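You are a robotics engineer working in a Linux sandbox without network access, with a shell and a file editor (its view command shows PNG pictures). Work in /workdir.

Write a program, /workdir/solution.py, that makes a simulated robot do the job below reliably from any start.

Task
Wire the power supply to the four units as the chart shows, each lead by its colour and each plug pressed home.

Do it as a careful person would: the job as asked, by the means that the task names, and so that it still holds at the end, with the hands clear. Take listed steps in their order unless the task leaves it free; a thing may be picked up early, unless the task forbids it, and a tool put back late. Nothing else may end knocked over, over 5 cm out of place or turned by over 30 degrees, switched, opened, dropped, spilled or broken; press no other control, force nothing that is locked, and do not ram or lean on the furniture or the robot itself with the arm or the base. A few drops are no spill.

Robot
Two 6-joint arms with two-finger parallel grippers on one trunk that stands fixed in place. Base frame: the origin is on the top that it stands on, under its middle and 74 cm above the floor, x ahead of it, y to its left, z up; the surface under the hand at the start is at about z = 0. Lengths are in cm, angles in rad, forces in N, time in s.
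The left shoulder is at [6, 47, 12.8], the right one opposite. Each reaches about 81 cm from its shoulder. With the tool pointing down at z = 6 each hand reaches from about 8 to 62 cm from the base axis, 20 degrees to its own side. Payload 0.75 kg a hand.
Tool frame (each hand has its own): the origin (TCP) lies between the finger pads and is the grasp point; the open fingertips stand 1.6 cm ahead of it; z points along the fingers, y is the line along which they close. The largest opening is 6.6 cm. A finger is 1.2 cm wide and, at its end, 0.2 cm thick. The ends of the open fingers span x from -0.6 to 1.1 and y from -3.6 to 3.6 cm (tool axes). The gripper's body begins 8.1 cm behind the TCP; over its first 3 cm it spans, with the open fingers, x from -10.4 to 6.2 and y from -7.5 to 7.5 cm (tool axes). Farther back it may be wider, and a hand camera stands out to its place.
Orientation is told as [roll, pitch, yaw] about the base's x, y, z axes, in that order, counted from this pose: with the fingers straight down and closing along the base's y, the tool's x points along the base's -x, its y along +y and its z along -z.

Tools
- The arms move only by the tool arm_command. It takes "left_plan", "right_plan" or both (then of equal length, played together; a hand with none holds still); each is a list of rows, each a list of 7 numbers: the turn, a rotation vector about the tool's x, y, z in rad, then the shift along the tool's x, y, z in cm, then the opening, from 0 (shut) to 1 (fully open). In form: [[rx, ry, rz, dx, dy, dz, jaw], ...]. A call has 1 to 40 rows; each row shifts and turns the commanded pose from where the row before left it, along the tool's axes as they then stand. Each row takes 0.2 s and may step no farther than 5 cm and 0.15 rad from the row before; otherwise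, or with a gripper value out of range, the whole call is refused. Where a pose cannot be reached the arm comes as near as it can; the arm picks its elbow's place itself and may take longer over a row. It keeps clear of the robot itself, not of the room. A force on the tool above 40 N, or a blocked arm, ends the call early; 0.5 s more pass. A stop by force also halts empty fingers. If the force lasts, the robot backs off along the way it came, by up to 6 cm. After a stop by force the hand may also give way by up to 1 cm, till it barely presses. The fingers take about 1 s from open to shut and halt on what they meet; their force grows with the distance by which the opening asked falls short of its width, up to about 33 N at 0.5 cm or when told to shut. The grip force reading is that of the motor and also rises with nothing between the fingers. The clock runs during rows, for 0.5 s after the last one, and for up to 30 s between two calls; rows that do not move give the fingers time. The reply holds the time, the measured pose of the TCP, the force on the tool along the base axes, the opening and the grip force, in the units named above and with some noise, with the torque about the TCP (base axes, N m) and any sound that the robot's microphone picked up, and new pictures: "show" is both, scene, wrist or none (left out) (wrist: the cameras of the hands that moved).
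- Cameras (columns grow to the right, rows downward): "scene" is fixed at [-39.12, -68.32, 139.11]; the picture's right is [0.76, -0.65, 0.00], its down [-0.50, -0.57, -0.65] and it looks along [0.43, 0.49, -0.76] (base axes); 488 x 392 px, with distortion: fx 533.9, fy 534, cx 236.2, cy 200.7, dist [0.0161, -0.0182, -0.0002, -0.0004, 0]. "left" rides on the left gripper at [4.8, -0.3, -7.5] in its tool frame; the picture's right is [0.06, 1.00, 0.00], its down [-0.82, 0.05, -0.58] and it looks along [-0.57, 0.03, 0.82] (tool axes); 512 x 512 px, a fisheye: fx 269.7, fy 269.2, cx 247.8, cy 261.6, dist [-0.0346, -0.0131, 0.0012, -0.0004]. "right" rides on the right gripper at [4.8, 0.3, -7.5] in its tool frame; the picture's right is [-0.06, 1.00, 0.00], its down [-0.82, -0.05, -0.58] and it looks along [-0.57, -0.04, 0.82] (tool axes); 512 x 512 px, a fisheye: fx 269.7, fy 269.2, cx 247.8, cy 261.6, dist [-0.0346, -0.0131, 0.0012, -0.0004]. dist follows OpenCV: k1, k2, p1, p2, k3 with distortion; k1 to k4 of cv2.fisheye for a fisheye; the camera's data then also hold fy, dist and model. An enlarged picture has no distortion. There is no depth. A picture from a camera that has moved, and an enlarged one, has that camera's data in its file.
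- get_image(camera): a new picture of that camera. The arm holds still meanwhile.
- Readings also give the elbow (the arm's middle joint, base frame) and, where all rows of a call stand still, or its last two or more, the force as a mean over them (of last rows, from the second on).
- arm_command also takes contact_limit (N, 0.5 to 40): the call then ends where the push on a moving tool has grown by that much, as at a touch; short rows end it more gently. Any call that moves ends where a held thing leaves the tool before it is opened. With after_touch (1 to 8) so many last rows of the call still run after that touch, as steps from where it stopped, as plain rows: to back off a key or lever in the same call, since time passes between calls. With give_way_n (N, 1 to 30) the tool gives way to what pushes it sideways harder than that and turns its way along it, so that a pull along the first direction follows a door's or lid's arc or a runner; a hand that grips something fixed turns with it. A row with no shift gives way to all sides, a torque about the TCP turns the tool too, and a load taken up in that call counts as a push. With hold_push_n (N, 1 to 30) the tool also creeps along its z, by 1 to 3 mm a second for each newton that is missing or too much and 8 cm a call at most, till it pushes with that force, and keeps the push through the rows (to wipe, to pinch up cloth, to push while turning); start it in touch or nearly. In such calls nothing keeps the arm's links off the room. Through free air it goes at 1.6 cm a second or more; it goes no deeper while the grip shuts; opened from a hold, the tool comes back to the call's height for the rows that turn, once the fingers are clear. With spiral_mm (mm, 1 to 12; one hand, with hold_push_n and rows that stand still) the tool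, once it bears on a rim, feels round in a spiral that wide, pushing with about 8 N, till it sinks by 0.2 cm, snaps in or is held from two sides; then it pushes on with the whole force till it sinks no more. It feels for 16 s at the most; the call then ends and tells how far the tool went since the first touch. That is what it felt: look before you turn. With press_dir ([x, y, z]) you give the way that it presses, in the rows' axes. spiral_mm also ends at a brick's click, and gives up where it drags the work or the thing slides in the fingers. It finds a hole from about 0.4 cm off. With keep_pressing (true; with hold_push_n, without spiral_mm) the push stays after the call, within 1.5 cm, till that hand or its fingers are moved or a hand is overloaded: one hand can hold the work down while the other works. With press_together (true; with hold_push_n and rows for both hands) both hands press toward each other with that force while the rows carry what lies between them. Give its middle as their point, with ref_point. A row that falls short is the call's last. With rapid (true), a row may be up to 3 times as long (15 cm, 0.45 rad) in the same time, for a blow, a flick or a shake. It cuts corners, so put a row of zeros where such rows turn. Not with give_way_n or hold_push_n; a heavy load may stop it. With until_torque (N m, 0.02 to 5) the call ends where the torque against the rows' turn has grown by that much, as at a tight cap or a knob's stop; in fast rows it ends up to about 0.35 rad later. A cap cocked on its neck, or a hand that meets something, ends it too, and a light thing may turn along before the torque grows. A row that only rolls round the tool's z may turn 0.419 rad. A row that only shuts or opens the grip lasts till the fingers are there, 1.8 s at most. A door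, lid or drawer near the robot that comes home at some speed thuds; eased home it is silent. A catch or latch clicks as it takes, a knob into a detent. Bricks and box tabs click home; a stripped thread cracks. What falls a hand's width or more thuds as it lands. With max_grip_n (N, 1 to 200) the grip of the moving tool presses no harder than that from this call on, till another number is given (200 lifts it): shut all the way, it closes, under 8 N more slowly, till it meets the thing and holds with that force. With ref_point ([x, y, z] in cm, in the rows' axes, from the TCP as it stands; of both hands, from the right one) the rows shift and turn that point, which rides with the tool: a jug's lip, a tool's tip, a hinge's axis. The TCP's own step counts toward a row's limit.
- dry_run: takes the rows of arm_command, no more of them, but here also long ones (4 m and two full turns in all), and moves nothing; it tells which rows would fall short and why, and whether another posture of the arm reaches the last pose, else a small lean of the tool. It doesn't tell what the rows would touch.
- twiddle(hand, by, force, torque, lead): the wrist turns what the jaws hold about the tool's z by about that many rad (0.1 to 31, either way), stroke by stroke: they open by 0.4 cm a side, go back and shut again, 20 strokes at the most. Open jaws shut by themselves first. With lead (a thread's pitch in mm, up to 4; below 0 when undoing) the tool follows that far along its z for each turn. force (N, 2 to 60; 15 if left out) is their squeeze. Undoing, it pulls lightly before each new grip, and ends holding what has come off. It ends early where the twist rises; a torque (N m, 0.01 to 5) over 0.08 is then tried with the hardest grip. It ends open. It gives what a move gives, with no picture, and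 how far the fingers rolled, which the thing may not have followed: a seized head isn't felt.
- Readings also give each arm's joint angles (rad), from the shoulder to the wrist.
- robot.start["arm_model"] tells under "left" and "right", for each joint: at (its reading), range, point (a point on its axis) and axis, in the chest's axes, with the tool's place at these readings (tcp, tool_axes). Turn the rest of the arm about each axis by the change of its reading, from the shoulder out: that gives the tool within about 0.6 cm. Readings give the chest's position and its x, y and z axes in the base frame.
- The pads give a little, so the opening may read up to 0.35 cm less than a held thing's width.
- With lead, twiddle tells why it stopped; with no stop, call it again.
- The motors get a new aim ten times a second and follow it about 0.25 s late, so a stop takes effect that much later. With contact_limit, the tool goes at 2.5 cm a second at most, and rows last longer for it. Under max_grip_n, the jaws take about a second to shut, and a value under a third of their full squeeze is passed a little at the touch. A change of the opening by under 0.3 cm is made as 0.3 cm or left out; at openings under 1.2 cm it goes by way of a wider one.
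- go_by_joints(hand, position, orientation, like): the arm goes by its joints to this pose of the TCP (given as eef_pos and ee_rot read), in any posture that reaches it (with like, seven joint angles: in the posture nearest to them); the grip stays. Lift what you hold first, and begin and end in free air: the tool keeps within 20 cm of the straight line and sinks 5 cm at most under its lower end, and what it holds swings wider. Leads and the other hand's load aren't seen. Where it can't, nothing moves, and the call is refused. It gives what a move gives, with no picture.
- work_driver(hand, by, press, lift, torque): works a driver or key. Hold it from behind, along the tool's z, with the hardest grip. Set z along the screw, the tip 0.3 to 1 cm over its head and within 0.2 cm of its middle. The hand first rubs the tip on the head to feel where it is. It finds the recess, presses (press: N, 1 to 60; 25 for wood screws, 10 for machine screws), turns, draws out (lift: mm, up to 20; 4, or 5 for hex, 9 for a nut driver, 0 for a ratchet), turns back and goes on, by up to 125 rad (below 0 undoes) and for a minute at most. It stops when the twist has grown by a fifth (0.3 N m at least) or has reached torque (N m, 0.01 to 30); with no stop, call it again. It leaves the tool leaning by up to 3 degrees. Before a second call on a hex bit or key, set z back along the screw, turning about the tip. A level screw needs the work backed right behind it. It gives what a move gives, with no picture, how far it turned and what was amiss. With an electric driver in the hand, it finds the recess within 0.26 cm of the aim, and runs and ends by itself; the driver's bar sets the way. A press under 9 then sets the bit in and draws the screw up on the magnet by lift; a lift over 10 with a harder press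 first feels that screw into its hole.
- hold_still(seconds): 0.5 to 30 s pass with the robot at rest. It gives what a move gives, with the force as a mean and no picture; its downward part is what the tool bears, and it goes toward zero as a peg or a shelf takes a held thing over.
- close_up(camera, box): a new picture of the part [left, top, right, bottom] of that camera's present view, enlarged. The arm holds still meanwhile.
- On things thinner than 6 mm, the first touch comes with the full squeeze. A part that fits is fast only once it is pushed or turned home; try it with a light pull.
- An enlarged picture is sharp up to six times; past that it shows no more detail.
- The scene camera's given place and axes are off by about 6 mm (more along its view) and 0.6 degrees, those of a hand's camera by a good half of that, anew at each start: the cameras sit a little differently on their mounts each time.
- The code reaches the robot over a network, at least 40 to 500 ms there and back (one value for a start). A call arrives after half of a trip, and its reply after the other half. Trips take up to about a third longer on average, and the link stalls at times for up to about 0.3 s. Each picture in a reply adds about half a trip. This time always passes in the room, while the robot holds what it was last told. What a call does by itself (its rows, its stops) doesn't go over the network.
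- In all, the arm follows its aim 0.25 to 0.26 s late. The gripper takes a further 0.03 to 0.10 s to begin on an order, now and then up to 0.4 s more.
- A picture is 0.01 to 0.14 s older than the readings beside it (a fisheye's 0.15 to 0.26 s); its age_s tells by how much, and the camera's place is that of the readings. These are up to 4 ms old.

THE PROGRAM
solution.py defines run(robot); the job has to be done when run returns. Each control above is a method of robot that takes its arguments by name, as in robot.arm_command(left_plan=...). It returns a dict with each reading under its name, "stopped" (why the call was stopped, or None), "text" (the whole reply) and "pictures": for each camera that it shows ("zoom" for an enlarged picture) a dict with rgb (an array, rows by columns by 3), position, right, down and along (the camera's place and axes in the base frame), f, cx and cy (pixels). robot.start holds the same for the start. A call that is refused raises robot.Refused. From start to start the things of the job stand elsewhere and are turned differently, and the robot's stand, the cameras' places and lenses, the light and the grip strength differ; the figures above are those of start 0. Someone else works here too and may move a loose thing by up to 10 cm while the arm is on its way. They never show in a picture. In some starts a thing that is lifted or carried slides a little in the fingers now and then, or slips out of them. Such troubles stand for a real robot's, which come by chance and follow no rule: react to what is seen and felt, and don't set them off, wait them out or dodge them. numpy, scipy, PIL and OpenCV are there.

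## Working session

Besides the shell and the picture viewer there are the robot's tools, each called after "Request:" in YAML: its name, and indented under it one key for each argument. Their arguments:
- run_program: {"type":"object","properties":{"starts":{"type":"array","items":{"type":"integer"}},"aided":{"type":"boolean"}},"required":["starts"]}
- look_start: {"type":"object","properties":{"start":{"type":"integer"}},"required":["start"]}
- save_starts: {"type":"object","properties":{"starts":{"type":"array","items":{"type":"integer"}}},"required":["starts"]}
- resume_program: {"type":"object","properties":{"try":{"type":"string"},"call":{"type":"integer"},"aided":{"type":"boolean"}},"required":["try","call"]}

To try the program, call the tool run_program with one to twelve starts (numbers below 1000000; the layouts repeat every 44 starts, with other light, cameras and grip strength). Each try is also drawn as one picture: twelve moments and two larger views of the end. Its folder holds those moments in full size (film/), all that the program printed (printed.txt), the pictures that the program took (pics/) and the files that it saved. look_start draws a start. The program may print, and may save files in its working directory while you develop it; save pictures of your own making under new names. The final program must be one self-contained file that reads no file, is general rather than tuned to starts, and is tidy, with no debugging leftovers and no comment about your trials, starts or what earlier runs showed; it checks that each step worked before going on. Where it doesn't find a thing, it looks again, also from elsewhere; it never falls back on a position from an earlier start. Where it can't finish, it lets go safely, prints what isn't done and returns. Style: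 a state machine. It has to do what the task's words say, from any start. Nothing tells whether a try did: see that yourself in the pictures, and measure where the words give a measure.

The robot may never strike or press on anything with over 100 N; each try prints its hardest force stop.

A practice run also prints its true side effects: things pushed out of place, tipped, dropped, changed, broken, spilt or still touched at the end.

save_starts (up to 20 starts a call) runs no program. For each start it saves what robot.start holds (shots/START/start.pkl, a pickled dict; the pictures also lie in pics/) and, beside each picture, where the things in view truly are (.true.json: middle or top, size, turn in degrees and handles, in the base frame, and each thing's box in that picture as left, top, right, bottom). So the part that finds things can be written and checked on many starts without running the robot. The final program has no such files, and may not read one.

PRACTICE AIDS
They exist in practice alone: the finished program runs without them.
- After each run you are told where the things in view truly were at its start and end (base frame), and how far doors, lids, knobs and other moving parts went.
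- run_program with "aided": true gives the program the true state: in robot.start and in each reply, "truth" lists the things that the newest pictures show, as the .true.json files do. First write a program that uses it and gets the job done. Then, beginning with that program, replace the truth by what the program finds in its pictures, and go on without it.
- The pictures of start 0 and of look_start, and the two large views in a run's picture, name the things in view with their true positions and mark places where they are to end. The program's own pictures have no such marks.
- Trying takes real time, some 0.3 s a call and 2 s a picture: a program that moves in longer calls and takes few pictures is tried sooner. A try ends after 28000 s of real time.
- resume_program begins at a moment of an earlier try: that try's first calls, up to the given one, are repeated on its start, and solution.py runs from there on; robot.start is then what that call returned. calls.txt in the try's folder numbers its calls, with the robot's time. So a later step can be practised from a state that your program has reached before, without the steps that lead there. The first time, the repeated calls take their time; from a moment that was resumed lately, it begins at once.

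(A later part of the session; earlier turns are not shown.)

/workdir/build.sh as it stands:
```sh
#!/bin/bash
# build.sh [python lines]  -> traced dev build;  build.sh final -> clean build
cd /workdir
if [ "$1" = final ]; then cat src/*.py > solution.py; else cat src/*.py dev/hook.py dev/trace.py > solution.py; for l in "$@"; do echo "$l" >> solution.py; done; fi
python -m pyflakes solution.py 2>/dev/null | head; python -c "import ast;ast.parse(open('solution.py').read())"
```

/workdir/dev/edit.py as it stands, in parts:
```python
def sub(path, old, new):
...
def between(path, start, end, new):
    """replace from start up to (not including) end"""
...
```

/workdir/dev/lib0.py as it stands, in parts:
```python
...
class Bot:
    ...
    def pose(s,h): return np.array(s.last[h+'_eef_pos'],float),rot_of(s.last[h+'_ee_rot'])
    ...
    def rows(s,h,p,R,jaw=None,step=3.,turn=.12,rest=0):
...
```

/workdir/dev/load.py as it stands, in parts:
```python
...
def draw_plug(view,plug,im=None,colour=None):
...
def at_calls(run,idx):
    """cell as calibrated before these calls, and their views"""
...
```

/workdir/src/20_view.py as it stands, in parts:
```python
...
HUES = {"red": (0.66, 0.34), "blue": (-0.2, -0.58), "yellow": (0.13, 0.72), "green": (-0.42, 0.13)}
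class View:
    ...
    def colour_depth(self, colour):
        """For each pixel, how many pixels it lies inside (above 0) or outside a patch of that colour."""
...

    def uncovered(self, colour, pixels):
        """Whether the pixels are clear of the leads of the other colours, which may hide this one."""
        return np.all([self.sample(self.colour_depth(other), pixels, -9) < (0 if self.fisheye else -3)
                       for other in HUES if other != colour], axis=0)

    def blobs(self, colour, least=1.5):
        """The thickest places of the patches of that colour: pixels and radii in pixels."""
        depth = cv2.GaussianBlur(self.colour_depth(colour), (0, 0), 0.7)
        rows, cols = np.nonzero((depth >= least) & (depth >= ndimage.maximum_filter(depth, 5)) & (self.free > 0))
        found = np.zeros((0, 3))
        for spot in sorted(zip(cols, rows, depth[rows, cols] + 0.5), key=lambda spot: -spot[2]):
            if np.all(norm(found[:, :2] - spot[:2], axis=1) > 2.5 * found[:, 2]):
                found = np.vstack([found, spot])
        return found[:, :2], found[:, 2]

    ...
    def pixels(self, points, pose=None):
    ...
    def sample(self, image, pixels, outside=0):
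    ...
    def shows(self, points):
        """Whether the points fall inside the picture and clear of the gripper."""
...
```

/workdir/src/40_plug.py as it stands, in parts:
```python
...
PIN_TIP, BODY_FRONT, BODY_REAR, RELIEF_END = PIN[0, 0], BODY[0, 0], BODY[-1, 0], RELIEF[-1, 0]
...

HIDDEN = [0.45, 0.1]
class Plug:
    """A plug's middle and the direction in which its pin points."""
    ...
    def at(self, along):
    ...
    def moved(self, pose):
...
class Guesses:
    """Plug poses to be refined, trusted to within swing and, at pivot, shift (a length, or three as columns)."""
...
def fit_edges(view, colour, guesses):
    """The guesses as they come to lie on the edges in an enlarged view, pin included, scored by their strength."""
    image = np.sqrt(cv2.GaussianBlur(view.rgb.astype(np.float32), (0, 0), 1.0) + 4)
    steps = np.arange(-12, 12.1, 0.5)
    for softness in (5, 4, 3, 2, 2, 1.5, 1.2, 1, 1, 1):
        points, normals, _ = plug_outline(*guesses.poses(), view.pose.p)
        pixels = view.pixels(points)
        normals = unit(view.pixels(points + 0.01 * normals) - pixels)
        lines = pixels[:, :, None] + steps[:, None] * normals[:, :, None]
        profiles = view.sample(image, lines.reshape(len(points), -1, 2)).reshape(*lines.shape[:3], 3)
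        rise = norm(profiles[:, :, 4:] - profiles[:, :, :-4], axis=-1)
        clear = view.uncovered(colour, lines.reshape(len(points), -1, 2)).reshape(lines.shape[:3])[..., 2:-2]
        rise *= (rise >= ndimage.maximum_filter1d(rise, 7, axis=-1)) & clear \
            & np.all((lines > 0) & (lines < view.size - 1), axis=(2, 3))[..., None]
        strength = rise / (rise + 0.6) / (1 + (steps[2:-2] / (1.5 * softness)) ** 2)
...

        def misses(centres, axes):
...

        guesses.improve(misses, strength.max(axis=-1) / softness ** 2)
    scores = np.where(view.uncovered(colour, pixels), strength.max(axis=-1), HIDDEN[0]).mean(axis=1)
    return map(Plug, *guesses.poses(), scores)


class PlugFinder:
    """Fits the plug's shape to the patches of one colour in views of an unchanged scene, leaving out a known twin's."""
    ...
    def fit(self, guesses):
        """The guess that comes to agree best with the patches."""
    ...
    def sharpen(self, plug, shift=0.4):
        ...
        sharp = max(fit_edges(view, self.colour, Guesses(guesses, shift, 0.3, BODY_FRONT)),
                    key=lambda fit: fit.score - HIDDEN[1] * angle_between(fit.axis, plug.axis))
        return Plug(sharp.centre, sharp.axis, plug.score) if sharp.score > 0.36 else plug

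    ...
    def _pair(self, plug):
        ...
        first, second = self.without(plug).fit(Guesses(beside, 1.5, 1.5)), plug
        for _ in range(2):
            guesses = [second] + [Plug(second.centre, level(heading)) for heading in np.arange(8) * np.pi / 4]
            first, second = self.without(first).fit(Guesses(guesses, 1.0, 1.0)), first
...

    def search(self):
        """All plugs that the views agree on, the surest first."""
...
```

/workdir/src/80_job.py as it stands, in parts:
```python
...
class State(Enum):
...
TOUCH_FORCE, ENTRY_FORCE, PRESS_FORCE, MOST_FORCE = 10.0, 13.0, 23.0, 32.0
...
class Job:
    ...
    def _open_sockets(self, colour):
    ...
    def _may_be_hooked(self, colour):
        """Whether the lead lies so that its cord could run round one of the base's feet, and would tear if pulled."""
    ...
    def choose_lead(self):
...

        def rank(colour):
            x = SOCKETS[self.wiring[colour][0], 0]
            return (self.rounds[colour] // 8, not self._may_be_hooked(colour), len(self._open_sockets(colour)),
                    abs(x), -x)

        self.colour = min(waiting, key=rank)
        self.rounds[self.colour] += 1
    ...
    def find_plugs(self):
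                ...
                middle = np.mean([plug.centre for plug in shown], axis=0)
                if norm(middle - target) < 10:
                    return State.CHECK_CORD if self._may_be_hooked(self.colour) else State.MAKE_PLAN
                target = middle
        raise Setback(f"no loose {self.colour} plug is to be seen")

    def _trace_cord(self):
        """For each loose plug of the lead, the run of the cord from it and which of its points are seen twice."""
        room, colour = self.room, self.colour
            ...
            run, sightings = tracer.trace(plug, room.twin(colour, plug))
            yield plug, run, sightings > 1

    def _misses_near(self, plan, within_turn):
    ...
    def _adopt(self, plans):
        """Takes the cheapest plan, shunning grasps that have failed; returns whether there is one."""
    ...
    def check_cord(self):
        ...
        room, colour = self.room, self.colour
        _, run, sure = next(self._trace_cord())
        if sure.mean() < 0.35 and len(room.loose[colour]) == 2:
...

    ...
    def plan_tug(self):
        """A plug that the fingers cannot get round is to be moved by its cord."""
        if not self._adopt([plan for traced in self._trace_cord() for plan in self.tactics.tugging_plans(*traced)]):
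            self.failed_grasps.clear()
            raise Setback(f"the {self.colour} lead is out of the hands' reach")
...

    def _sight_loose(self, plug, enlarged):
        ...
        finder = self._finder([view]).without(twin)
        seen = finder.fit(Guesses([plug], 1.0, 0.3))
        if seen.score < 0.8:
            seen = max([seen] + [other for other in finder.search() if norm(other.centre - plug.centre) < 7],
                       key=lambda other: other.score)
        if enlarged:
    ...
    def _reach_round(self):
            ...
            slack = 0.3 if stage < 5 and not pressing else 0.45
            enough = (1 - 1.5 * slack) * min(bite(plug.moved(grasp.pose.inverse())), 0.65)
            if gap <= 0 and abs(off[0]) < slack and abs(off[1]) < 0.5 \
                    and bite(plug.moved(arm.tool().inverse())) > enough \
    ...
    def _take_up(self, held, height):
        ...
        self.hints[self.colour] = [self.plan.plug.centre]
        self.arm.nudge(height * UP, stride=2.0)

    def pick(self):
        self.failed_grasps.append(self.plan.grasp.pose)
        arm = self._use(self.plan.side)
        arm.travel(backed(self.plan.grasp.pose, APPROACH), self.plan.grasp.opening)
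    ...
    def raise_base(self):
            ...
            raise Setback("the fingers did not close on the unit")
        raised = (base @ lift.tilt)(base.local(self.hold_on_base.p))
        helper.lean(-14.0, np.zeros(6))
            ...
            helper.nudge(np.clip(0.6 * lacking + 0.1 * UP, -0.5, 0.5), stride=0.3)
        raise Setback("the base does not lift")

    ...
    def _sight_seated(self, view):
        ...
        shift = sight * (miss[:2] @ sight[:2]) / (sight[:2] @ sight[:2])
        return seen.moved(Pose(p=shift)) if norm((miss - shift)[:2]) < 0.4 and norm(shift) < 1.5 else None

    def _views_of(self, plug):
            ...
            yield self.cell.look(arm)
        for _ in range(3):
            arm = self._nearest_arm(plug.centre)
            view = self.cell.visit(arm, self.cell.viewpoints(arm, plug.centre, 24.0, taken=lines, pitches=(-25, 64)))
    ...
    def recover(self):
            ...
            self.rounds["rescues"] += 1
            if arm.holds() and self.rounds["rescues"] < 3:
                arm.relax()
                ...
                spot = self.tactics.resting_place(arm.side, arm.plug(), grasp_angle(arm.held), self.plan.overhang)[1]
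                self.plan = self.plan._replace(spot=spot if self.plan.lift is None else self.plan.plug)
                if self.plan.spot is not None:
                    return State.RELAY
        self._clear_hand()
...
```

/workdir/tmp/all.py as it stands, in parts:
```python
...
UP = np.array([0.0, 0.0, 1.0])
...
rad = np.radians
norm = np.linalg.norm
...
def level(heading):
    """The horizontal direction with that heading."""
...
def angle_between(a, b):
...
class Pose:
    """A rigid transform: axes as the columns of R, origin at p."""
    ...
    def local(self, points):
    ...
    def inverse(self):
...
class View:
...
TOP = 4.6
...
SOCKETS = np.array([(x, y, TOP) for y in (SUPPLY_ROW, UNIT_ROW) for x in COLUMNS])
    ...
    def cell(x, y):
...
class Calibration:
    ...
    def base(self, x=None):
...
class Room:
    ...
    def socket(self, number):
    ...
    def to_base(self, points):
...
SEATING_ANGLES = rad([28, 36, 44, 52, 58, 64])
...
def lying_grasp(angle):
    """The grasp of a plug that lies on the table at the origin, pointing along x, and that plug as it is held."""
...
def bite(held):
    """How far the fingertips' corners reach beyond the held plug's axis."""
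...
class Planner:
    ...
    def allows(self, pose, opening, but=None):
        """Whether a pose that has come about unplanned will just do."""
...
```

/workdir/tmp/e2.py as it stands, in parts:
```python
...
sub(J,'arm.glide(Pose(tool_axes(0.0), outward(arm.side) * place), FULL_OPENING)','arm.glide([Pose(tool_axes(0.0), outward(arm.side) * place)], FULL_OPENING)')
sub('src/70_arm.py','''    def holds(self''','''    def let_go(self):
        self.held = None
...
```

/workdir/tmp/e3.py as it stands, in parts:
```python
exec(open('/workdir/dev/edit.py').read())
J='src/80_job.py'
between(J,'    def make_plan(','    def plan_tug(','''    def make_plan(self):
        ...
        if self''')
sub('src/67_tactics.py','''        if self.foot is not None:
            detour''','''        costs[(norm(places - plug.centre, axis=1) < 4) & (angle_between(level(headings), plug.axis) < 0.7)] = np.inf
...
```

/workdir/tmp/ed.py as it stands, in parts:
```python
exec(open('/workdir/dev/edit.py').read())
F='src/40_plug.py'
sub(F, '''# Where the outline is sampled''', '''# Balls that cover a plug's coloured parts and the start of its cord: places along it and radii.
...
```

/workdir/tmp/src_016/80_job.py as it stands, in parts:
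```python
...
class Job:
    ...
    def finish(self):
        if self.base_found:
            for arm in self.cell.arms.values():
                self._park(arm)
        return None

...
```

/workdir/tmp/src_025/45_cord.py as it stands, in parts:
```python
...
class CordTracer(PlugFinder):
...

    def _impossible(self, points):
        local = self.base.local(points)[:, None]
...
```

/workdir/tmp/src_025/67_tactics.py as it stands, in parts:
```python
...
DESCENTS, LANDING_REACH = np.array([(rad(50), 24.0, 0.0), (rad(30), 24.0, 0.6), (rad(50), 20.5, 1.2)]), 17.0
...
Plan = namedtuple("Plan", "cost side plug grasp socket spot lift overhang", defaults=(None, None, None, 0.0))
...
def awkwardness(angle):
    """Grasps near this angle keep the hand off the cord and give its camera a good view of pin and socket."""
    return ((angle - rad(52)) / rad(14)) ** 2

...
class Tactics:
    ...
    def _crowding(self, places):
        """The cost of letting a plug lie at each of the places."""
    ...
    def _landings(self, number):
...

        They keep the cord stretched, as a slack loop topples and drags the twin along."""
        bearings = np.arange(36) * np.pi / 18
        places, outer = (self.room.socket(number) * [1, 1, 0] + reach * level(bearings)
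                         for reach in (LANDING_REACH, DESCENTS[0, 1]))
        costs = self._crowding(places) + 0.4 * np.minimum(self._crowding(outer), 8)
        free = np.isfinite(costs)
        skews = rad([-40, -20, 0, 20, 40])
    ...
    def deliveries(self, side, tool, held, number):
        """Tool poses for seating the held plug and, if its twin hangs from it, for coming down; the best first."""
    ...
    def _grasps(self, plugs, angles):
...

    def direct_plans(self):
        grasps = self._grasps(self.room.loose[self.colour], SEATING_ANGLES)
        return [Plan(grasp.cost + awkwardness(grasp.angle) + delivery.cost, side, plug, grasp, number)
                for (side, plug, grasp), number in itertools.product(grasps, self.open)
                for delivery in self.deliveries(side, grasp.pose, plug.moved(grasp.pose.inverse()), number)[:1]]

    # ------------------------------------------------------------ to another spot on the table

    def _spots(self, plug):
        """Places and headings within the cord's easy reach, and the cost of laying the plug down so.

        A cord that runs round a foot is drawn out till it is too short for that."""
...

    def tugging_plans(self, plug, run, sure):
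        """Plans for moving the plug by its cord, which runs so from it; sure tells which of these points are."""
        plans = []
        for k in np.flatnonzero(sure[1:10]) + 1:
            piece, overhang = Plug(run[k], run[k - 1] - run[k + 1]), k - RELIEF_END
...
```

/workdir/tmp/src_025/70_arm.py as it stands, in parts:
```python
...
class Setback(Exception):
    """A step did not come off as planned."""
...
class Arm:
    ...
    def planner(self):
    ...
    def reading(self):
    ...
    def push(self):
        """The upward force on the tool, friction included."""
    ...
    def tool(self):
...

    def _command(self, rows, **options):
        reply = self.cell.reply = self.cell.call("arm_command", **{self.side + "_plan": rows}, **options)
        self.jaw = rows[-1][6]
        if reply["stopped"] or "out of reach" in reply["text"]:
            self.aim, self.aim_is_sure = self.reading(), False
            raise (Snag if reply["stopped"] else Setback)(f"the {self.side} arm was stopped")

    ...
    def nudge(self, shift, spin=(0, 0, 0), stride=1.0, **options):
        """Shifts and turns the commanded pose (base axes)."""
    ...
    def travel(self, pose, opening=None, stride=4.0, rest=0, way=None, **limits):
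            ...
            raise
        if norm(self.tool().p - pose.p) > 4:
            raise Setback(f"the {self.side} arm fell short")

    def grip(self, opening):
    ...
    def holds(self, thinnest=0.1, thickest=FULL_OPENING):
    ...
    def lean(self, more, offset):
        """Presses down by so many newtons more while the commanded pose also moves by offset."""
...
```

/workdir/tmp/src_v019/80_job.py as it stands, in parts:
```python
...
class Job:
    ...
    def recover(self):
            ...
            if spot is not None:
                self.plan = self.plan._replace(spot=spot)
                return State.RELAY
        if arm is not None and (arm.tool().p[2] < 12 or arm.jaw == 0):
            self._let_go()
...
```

View /workdir/tmp/m.png

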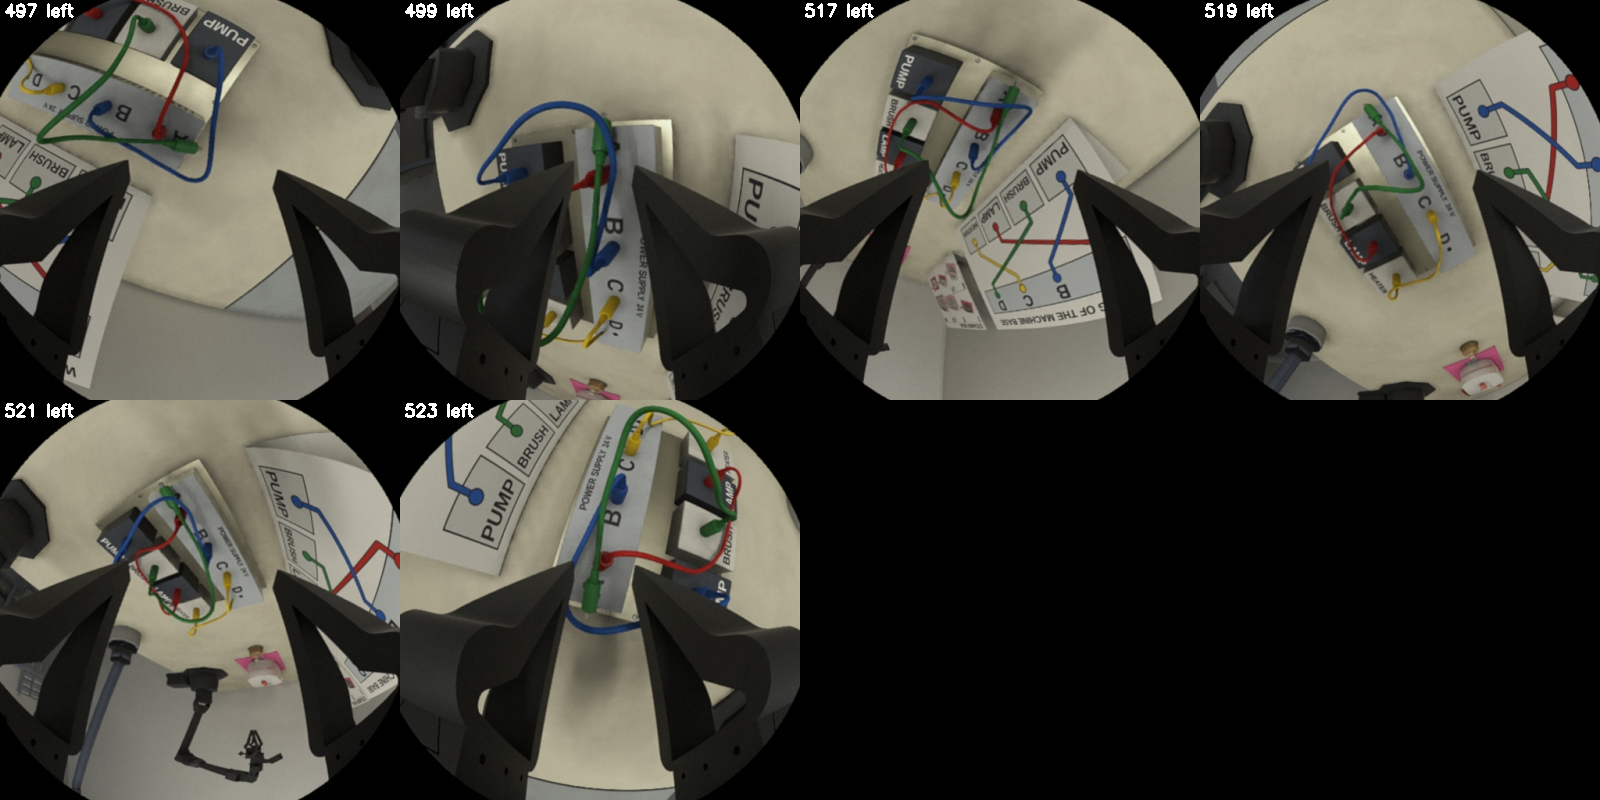

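```bash
cd /workdir && cat > /tmp/e.py <<'EOF'
exec(open('/workdir/dev/edit.py').read())
sub('src/40_plug.py','HIDDEN = [0.45, 0.1]\n','')
sub('src/40_plug.py','HIDDEN[0]','0.45')
sub('src/40_plug.py','HIDDEN[1]','0.22')
# A
sub('src/70_arm.py','''            self.aim, self.aim_is_sure = self.reading(), False
            raise (Snag''','''            for arm in self.cell.arms.values():
                arm.aim, arm.aim_is_sure = arm.reading(), False
            raise (Snag''')
sub('src/70_arm.py','''    def _command(self, rows, **options):
''','''    def _command(self, rows, **options):
        """Plays the rows. A stop takes the commanded poses of both arms back to where the tools are."""
''')
sub('src/70_arm.py','''        if norm(self.tool().p - pose.p) > 4:
''','''        if norm(self.tool().p - pose.p) > 4:
            self.aim_is_sure = False
''')
# B
between('src/80_job.py','''        raised = (base @ lift.tilt)''','''        raise Setback("the base does not lift")''','''        start = self.hold_on_base.p
        way = (base @ lift.tilt)(base.local(start)) - start
        helper.lean(-14.0, np.zeros(6))
        for _ in range(14):
            risen = helper.tool().p[2] - start[2]
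            if not helper.holds(5.2) or helper.push() < -MOST_FORCE:
                break
            if risen > way[2] - 0.15:
                return State.RELAY
            if risen < 0.15:
                helper.lean(-3.0, np.zeros(6))
            else:
                helper.nudge(way / way[2] * min(0.6 * (way[2] - risen) + 0.1, 0.5), stride=0.3)
''')
# C
sub('src/80_job.py','''            if arm.holds() and self.rounds["rescues"] < 3:''','''            if arm.holds() and self.rounds["rescues"] < 3 and self.plan.lift is None and not self.cell.heard["pop"]:''')
sub('src/80_job.py','''                self.plan = self.plan._replace(spot=spot if self.plan.lift is None else self.plan.plug)
                if self.plan.spot is not None:
''','''                self.plan = self.plan._replace(spot=spot)
                if spot is not None:
''')
sub('src/80_job.py','''        self.arm.nudge(height * UP, stride=2.0)

    def pick''','''        self.arm.nudge(height * UP, stride=2.0)
        if self.cell.heard["pop"]:
            raise Setback(f"another lead has come up with the {self.colour} one")

    def pick''')
# D
between('src/67_tactics.py','''    def direct_plans(self):''','''    # ------------------------------------------------------------ to another spot''','''    def direct_plans(self):
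        """Plans for seating a plug straight away, which takes a deep grasp."""
        plans = []
        for side, plug, grasp in self._grasps(self.room.loose[self.colour], SEATING_ANGLES):
            held = plug.moved(grasp.pose.inverse())
            for number in self.open if bite(held) > 0.48 else ():
                plans += [Plan(grasp.cost + awkwardness(grasp.angle) + delivery.cost, side, plug, grasp, number)
                          for delivery in self.deliveries(side, grasp.pose, held, number)[:1]]
        return plans

''')
sub('src/67_tactics.py','''    return ((angle - rad(52)) / rad(14)) ** 2''','''    return ((angle - rad(52)) / rad(14 if angle < rad(52) else 9)) ** 2''')
sub('src/80_job.py','''            enough = (1 - 1.5 * slack) * min(bite(plug.moved(grasp.pose.inverse())), 0.65)
''','''            enough = 0.34 if self.plan.socket is not None \\
                else (1 - 1.5 * slack) * min(bite(plug.moved(grasp.pose.inverse())), 0.65)
''')
# E
sub('src/80_job.py','''        def rank(colour):
            x = SOCKETS[self.wiring[colour][0], 0]
            return (self.rounds[colour] // 8, not self._may_be_hooked(colour), len(self._open_sockets(colour)),
                    abs(x), -x)

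''','''        def rank(colour):
            x = SOCKETS[self.wiring[colour][0], 0]
            return self.rounds[colour] // 8, colour in self.unhooked, len(self._open_sockets(colour)), abs(x), -x

        self.unhooked.update(colour for colour in HUES if not self._may_be_hooked(colour))
''')
sub('src/80_job.py','''                if norm(middle - target) < 10:
                    return State.CHECK_CORD if self._may_be_hooked(self.colour) else State.MAKE_PLAN
                target = middle
''','''                if norm(middle - target) > 10:
                    target = middle
                elif self._may_be_hooked(self.colour):
                    return State.CHECK_CORD
                else:
                    just_freed = self.plan is not None and self.plan.lift is not None
                    return State.MAKE_PLAN if just_freed or self.colour in self.unhooked else State.CHOOSE_LEAD
''')
# F
between('src/67_tactics.py','''        places, outer = (self.room.socket(number)''','''        free = np.isfinite(costs)''','''
        def ring(reach, swing=0.0):
            return self.room.socket(number) * [1, 1, 0] + reach * level(bearings + swing)

        places = ring(LANDING_REACH)
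        costs = self._crowding(places) + 0.4 * np.minimum(self._crowding(ring(DESCENTS[0, 1])), 8) \\
            + sum(1.5 * np.clip(1 - self.room.to_base(ring(13.0, swing) + UP) / 3, 0, 1) for swing in (-0.4, 0, 0.4))
''')
sub('src/67_tactics.py','''        They keep the cord stretched, as a slack loop topples and drags the twin along."""''','''        They keep the cord stretched, as a slack loop topples and drags the twin along, and allow for its straying."""''')
# G
sub('src/80_job.py','''        for _ in range(2):
            if not arm.planner.allows(self._over''','''        for _ in range(3):
            if not arm.planner.allows(self._over''')
sub('src/80_job.py','''        return seen.moved(Pose(p=shift)) if norm((miss - shift)[:2]) < 0.4 and norm(shift) < 1.5 else None''','''        seen = seen.moved(Pose(p=shift))
        stands = angle_between(seen.axis, -UP) < rad(30) and seen.at(BODY_FRONT)[2] > TOP - 0.6
        return seen if stands and norm((miss - shift)[:2]) < 0.4 and norm(shift) < 1.5 else None''')
# H
sub('src/80_job.py','''        seen = finder.fit(Guesses([plug], 1.0, 0.3))
        if seen.score < 0.8:
            seen = max([seen] + [other for other in finder.search() if norm(other.centre - plug.centre) < 7],
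                       key=lambda other: other.score)''','''        seen = finder.fit(Guesses([plug], np.diag([1.0, 1.0, 0.25]), 0.3))
        if seen.score < 0.8:
            seen = max([seen] + [other for other in finder.search() if norm(other.centre - plug.centre) < 7],
                       key=lambda other: other.score - 0.06 * abs(other.centre[2] - plug.centre[2]))''')
sub('src/45_cord.py','''    def _impossible(self, points):''','''    def solitary(self, points):
        """Whether some view shows that no other lead comes within the open fingers' span of each point."""
        return np.any([view.shows(points) & view.uncovered(self.colour, view.pixels(points),
                                                           1.7 * view.focal[0] / norm(points - view.pose.p, axis=1))
                       for view in self.views], axis=0)

    def _impossible(self, points):''')
between('src/20_view.py','''    def uncovered(self''','''    def blobs(''','''    def uncovered(self, colour, pixels, margin=None):
        """Whether the pixels are clear of the leads of the other colours, which may hide this one."""
        margin = (0 if self.fisheye else 3) if margin is None else margin
        return np.all([self.sample(self.colour_depth(other), pixels, -999) < -margin
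                       for other in HUES if other != colour], axis=0)

''')
sub('src/80_job.py','''        """For each loose plug of the lead, the run of the cord from it and which of its points are seen twice."""''','''        """For each loose plug of the lead, the cord's run from it, which points are seen twice and which lie apart."""''')
sub('src/80_job.py','''            yield plug, run, sightings > 1
''','''            yield plug, run, sightings > 1, tracer.solitary(run)
''')
sub('src/80_job.py','''        _, run, sure = next(self._trace_cord())''','''        _, run, sure, _ = next(self._trace_cord())''')
sub('src/80_job.py','''        if not self._adopt([plan for traced in self._trace_cord() for plan in self.tactics.tugging_plans(*traced)]):
''','''        if not self._adopt([plan for plug, run, sure, apart in self._trace_cord()
                            for plan in self.tactics.tugging_plans(plug, run, sure & apart)]):
''')
sub('src/67_tactics.py','''    def tugging_plans(self, plug, run, sure):
        """Plans for moving the plug by its cord, which runs so from it; sure tells which of these points are."""
        plans = []
        for k in np.flatnonzero(sure[1:10]) + 1:''','''    def tugging_plans(self, plug, run, usable):
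        """Plans for moving the plug by its cord, which runs so from it and may be taken at the usable points."""
        plans = []
        for k in np.flatnonzero(usable[1:12]) + 1:''')
EOF
python /tmp/e.py; cat > /tmp/t.py <<'EOF'
exec(open('/workdir/dev/load.py').read())
print([round(bite(lying_grasp(a)[1]),2) for a in SEATING_ANGLES])
for i in (499,505,511):
    cell,(v,),T=at_calls('025_start6',[i]); plug=Plug([37.68,33.02,5.8],[-0.16,0.86,-0.49])
    F=PlugFinder([v],'green',cell.calibration.base())
    for g in (Guesses([plug],1.0,.3),Guesses([plug],np.diag([1,1,.25]),.3),Guesses([plug],np.diag([1,1,.1]),.1)):
        s=F.fit(g); print(i,s.centre,s.axis,round(s.score,2))
    print([(p.centre,round(p.score,2)) for p in F.search()])
im=draw_plug(v,s,colour='green'); c=v.pixels(plug.centre).astype(int); cv2.imwrite('/workdir/tmp/m.png',cv2.resize(im[max(0,c[1]-60):c[1]+60,c[0]-60:c[0]+60],None,fx=5,fy=5))
EOF
python /tmp/t.py
```

```text
[np.float64(0.76), np.float64(0.77), np.float64(0.77), np.float64(0.78), np.float64(0.78), np.float64(0.78)]
499 [37.66 33.08  5.84] [-0.17  0.81 -0.57] 0.93
499 [37.65 33.08  5.82] [-0.17  0.81 -0.56] 0.93
499 [37.63 33.07  5.79] [-0.16  0.83 -0.53] 0.93
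[(array([37.63, 33.05,  5.78]), np.float64(0.93)), (array([26.99,  0.63,  1.97]), np.float64(0.86)), (array([31.59, 12.02,  1.96]), np.float64(0.83)), (array([32.36, 14.49,  1.75]), np.float64(0.71)), (array([33.75, 18.89,  0.72]), np.float64(0.69)), (array([27.98,  2.7 ,  1.87]), np.float64(0.65))]
505 [37.66 33.02  5.67] [-0.15  0.84 -0.52] 0.94
505 [37.69 33.03  5.74] [-0.15  0.84 -0.53] 0.94
505 [37.7  33.03  5.77] [-0.16  0.83 -0.53] 0.94
[(array([31.93, 11.74,  1.66]), np.float64(0.89)), (array([27.67, -0.07,  1.57]), np.float64(0.8)), (array([28.34,  1.39,  1.96]), np.float64(0.76)), (array([25.21, -4.24,  3.97]), np.float64(0.71)), (array([36.98, 32.45,  4.39]), np.float64(0.71)), (array([32.74, 14.14,  1.42]), np.float64(0.68))]
511 [37.7  33.1   5.92] [-0.2   0.76 -0.62] 0.93
511 [37.66 33.1   5.84] [-0.2   0.76 -0.62] 0.93
511 [37.64 33.07  5.79] [-0.17  0.81 -0.57] 0.93
[(array([28.25, -0.5 ,  1.51]), np.float64(0.81)), (array([32.38, 11.92,  1.8 ]), np.float64(0.77)), (array([26.17, -3.66,  6.  ]), np.float64(0.74)), (array([31.82, 10.16,  1.77]), np.float64(0.68)), (array([37.13, 32.37,  4.9 ]), np.float64(0.66))]
```

View /workdir/tmp/m.png

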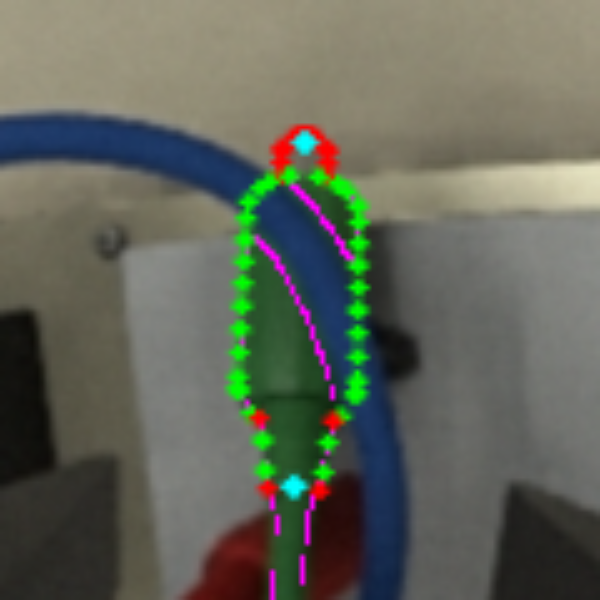

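```bash
cd /workdir && (timeout 250 python dev/t_tac.py 6 > /tmp/a.txt 2>&1 & timeout 250 python dev/t_tac.py 7 > /tmp/b.txt 2>&1; wait); cat /tmp/a.txt /tmp/b.txt | cut -c1-170; ./build.sh "STOP['calls']=1"
```

```text
start 6 [32.58 19.97 -1.5 ]
   yellow L 52 c6.0 HEATER cs-160 br0 skew-40 lean50 land[  3. -19.] n34 | L 64 c8.3 C cs-60 br0
   blue L 52 c6.7 PUMP cs-150 br0 skew-0 lean50 land[ -2. -19.] n34 | L 90 c6.1 relay [13. 22.]>[14. 15.] | L 52 c3.7 B cs-130 br0
   green R 52 c5.7 relay [20. -2.]>[11.  9.] | L 52 c10.4 BRUSH cs-150 br9 skew-10 lean50 land[  1. -20.] n26 | L 64 c8.1 D cs50 br4
   red R -105 c6.5 relay [38. -3.]>[21. -3.] | R 90 c6.4 relay [21. -3.]>[22. -7.] | R 90 c6.0 relay [22. -7.]>[21. -3.] | R 90 c6.4 relay [21. -3.]>[22. -7.] | R 90 c6.0
   31 s
start 7 [29.46 20.01 -1.55]
   yellow L -90 c7.1 relay [15. 30.]>[ 6. 19.] | L 58 c7.5 HEATER cs-160 br0 skew-50 lean50 land[  1. -18.] n31 | L 64 c8.5 C cs-120 br0
   blue L 52 c6.9 PUMP cs10 br0 skew40 lean50 land[-23.   7.] n17 | L 64 c9.9 B cs-120 br0
   green R 90 c6.0 relay [ 26. -13.]>[13. -0.] | L 52 c10.9 BRUSH cs-150 br9 skew-0 lean50 land[  5. -19.] n27 | L 64 c7.2 D cs50 br3
   red R -105 c7.5 relay [36. -1.]>[22. -6.] | R 90 c6.5 relay [22. -6.]>[18. -2.] | R 90 c6.5 relay [18. -2.]>[22. -6.] | R 90 c6.5 relay [22. -6.]>[18. -2.] | R 90 c6.5
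   31 s
```

Request:
run_program:
  starts: [0]
  aided: true

```text
start 0: the program ran to its end; ended at 37 s after 16 calls; force stops 0; side effects: none; picture: runs/026_start0/film.png
truly, at the start (base frame, cm): red lead middle [23.8, -3.0, 0.3]; red plug middle [15.3, 0.2, 0.7], turned 83.0 degrees; red plug middle [14.7, -4.0, 0.7], turned 83.0 degrees; blue lead middle [23.9, 32.6, 0.4]; blue plug middle [15.9, 37.9, 0.7], turned 68.0 degrees; blue plug middle [15.3, 33.8, 0.7], turned 67.0 degrees; yellow lead middle [25.4, 27.7, 0.4]; yellow plug middle [16.4, 27.5, 0.6], turned 105.0 degrees; yellow plug middle [17.3, 23.6, 0.6], turned 103.0 degrees; green lead middle [44.6, -19.1, 0.3]; green plug middle [35.4, -18.9, 0.7], turned 102.0 degrees; green plug middle [36.3, -23.0, 0.7], turned 102.0 degrees; machine base middle [32.8, 13.7, 2.3], turned -90.0 degrees; wiring chart middle [59.2, 21.9, 13.3], turned -89.0 degrees; new temperature probe middle [31.6, -31.8, 2.8], turned -90.0 degrees; probe holder middle [31.6, -31.8, 1.2], turned -90.0 degrees
truly, at the end (base frame, cm): red lead middle [23.8, -3.0, 0.3]; red plug middle [15.3, 0.2, 0.7], turned 83.0 degrees; red plug middle [14.7, -4.0, 0.7], turned 83.0 degrees; blue lead middle [23.9, 32.6, 0.4]; blue plug middle [15.9, 37.9, 0.7], turned 68.0 degrees; blue plug middle [15.3, 33.8, 0.7], turned 67.0 degrees; yellow lead middle [25.4, 27.7, 0.4]; yellow plug middle [16.4, 27.5, 0.6], turned 105.0 degrees; yellow plug middle [17.3, 23.6, 0.6], turned 103.0 degrees; green lead middle [44.6, -19.1, 0.3]; green plug middle [35.4, -18.9, 0.7], turned 102.0 degrees; green plug middle [36.3, -23.0, 0.7], turned 102.0 degrees; machine base middle [32.8, 13.7, 2.3], turned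 -90.0 degrees; head cover middle [29.8, -52.0, 6.7], turned -90.0 degrees; wiring chart middle [59.2, 21.9, 13.3], turned -89.0 degrees; new temperature probe middle [31.6, -31.8, 2.8], turned -90.0 degrees
```

```bash
cd /workdir && cat dev/t_tac.py dev/t_feas.py | head -80; cat /tmp/a.txt | tail -2
```

```text
exec(open('/workdir/dev/t_feas.py').read().split("if __name__")[0])
rng=np.random.default_rng(0)
def desc(p): return f"{p.side[0].upper()} {np.degrees(p.grasp.angle):.0f} c{p.cost:.1f} "+(SOCKET_NAMES[p.socket] if p.socket is not None else f"relay {p.plug.centre[:2].round()}>{p.spot.centre[:2].round()}")
for s in map(int,sys.argv[1:]):
    cell=world(s); room=cell.room; t0=time.time(); print('start',s,cell.calibration.x[24:]); B=cell.calibration.base()
    for c,socks in WIRING.items():
        line=[]
        for k in range(6):
            if all(n in room.seated for n in socks): break
            T=Tactics(room,c,socks); plans=T.direct_plans(); plans+=T.relay_plans() if min([p.cost for p in plans],default=99)>11 else []
            if not plans: line.append('STUCK'); break
            p=min(plans,key=lambda p:(p.socket is None and p.cost>RELAY_COST,p.cost)); o=SIDES[1-SIDES.index(p.side)]; line.append(desc(p))
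            P=Planner(T.cleared.beside(T.kinematics[o],Pose(tool_axes(0.0), outward(o) * [30.0, 44.0, 30.0])),T.kinematics[p.side])
            held=p.plug.moved(p.grasp.pose.inverse()); up=p.grasp.pose.shifted(4*UP)
            if p.socket is None:
                room.loose[c]=[p.spot if x is p.plug else x for x in room.loose[c]]; continue
            ds=T.deliveries(p.side,p.grasp.pose,held,p.socket); d=ds[0]; line[-1]+=f' cs{np.degrees(heading_of(cord_side(d.seat.R))):.0f} br{P.brushing(d.seat.R[None],d.seat.p[None],1.2,T.cleared.cords())[0]:.0f}'
            if d.descent is not None:
                w=P.route(up,d.descent[0],1.2,held,heights=(HANG_HEIGHT,HANG_HEIGHT+7)); ok=ok2=w is not None
                line[-1]+=f' skew{np.degrees(wrapped(heading_of(d.twin.axis)-heading_of(cord_side(d.seat.R)))):.0f} lean{np.degrees(angle_between(d.descent[0].R@held.axis,-UP)):.0f}'
                hd=heading_of(d.twin.axis)+rng.normal()*.4
                room.loose[c]=[Plug(d.twin.centre+[*rng.normal(size=2)*1.2,0],level(hd))]; line[-1]+=f' land{B.local(d.twin.centre)[:2].round()}'+(f' n{len(w)}' if ok and ok2 else f' NOROUTE{ok,ok2}')
            else:
                ok=P.route(up,d.seat.shifted(HOVER*UP),1.2,held,anchor=room.home(sum(socks)-p.socket).at(RELIEF_END)) is not None
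                room.loose[c]=[]; line[-1]+='' if ok else ' NOROUTE'
            room.seated[p.socket]=c
        print('  ',c,' | '.join(line))
    print('   %.0f s'%(time.time()-t0))
exec(open('/workdir/dev/load.py').read())
from truth import things
WIRING={'yellow':[2,7],'blue':[1,4],'green':[3,5],'red':[0,6]}
def world(s):
    st=pickle.load(open(f'/workdir/shots/{s}/start.pkl','rb')); cell=Cell(Fake(st)); T=things(s)
    by=lambda n:[t for t in T if t['name']==n]
    if by('machine base'): base=base_pose(by('machine base')[0])
    else:
        h=base_pose(by('probe holder')[0]); base=h@Pose(p=[-45.4,1.15,0])
    cell.calibration.place_base(base,.1)
    cell.room.chart=base_pose(by('wiring chart')[0]) if by('wiring chart') else base@Pose(p=[0,24,0])
    for c in HUES: cell.room.loose[c]=[Plug(t['centre'],level(rad(t['yaw']+90))) for t in by(c+' plug')]
    return cell
if __name__=='__main__':
  for s in map(int,sys.argv[1:]):
    cell=world(s); room=cell.room; t0=time.time()
    print('start',s,cell.calibration.x[24:])
    for c,socks in WIRING.items():
        out=[]
        for side,arm in cell.arms.items():
            g=[[ (int(round(np.degrees(x.angle))),round(x.cost,1)) for x in arm.planner.grasps(pl,SEATING_ANGLES)] for pl in room.loose[c]]
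            seat={SOCKET_NAMES[n]:[round(float(arm.planner.seatings(n,lying_grasp(a)[1])[0].min()),1) for a in SEATING_ANGLES] for n in socks}
            print('  ',c,side,[' '.join(f'{a}:{k}' for a,k in x) for x in g],seat)
        for n in socks: room.seated[n]=c
        room.loose[c]=[]
    print(time.time()-t0)
   red R -105 c6.5 relay [38. -3.]>[21. -3.] | R 90 c6.4 relay [21. -3.]>[22. -7.] | R 90 c6.0 relay [22. -7.]>[21. -3.] | R 90 c6.4 relay [21. -3.]>[22. -7.] | R 90 c6.0 relay [22. -7.]>[21. -3.] | R 90 c6.4 relay [21. -3.]>[22. -7.]
   31 s
```

```bash
cd /workdir && ./build.sh "STOP['calls']=700"
```

```text
(no output)
```

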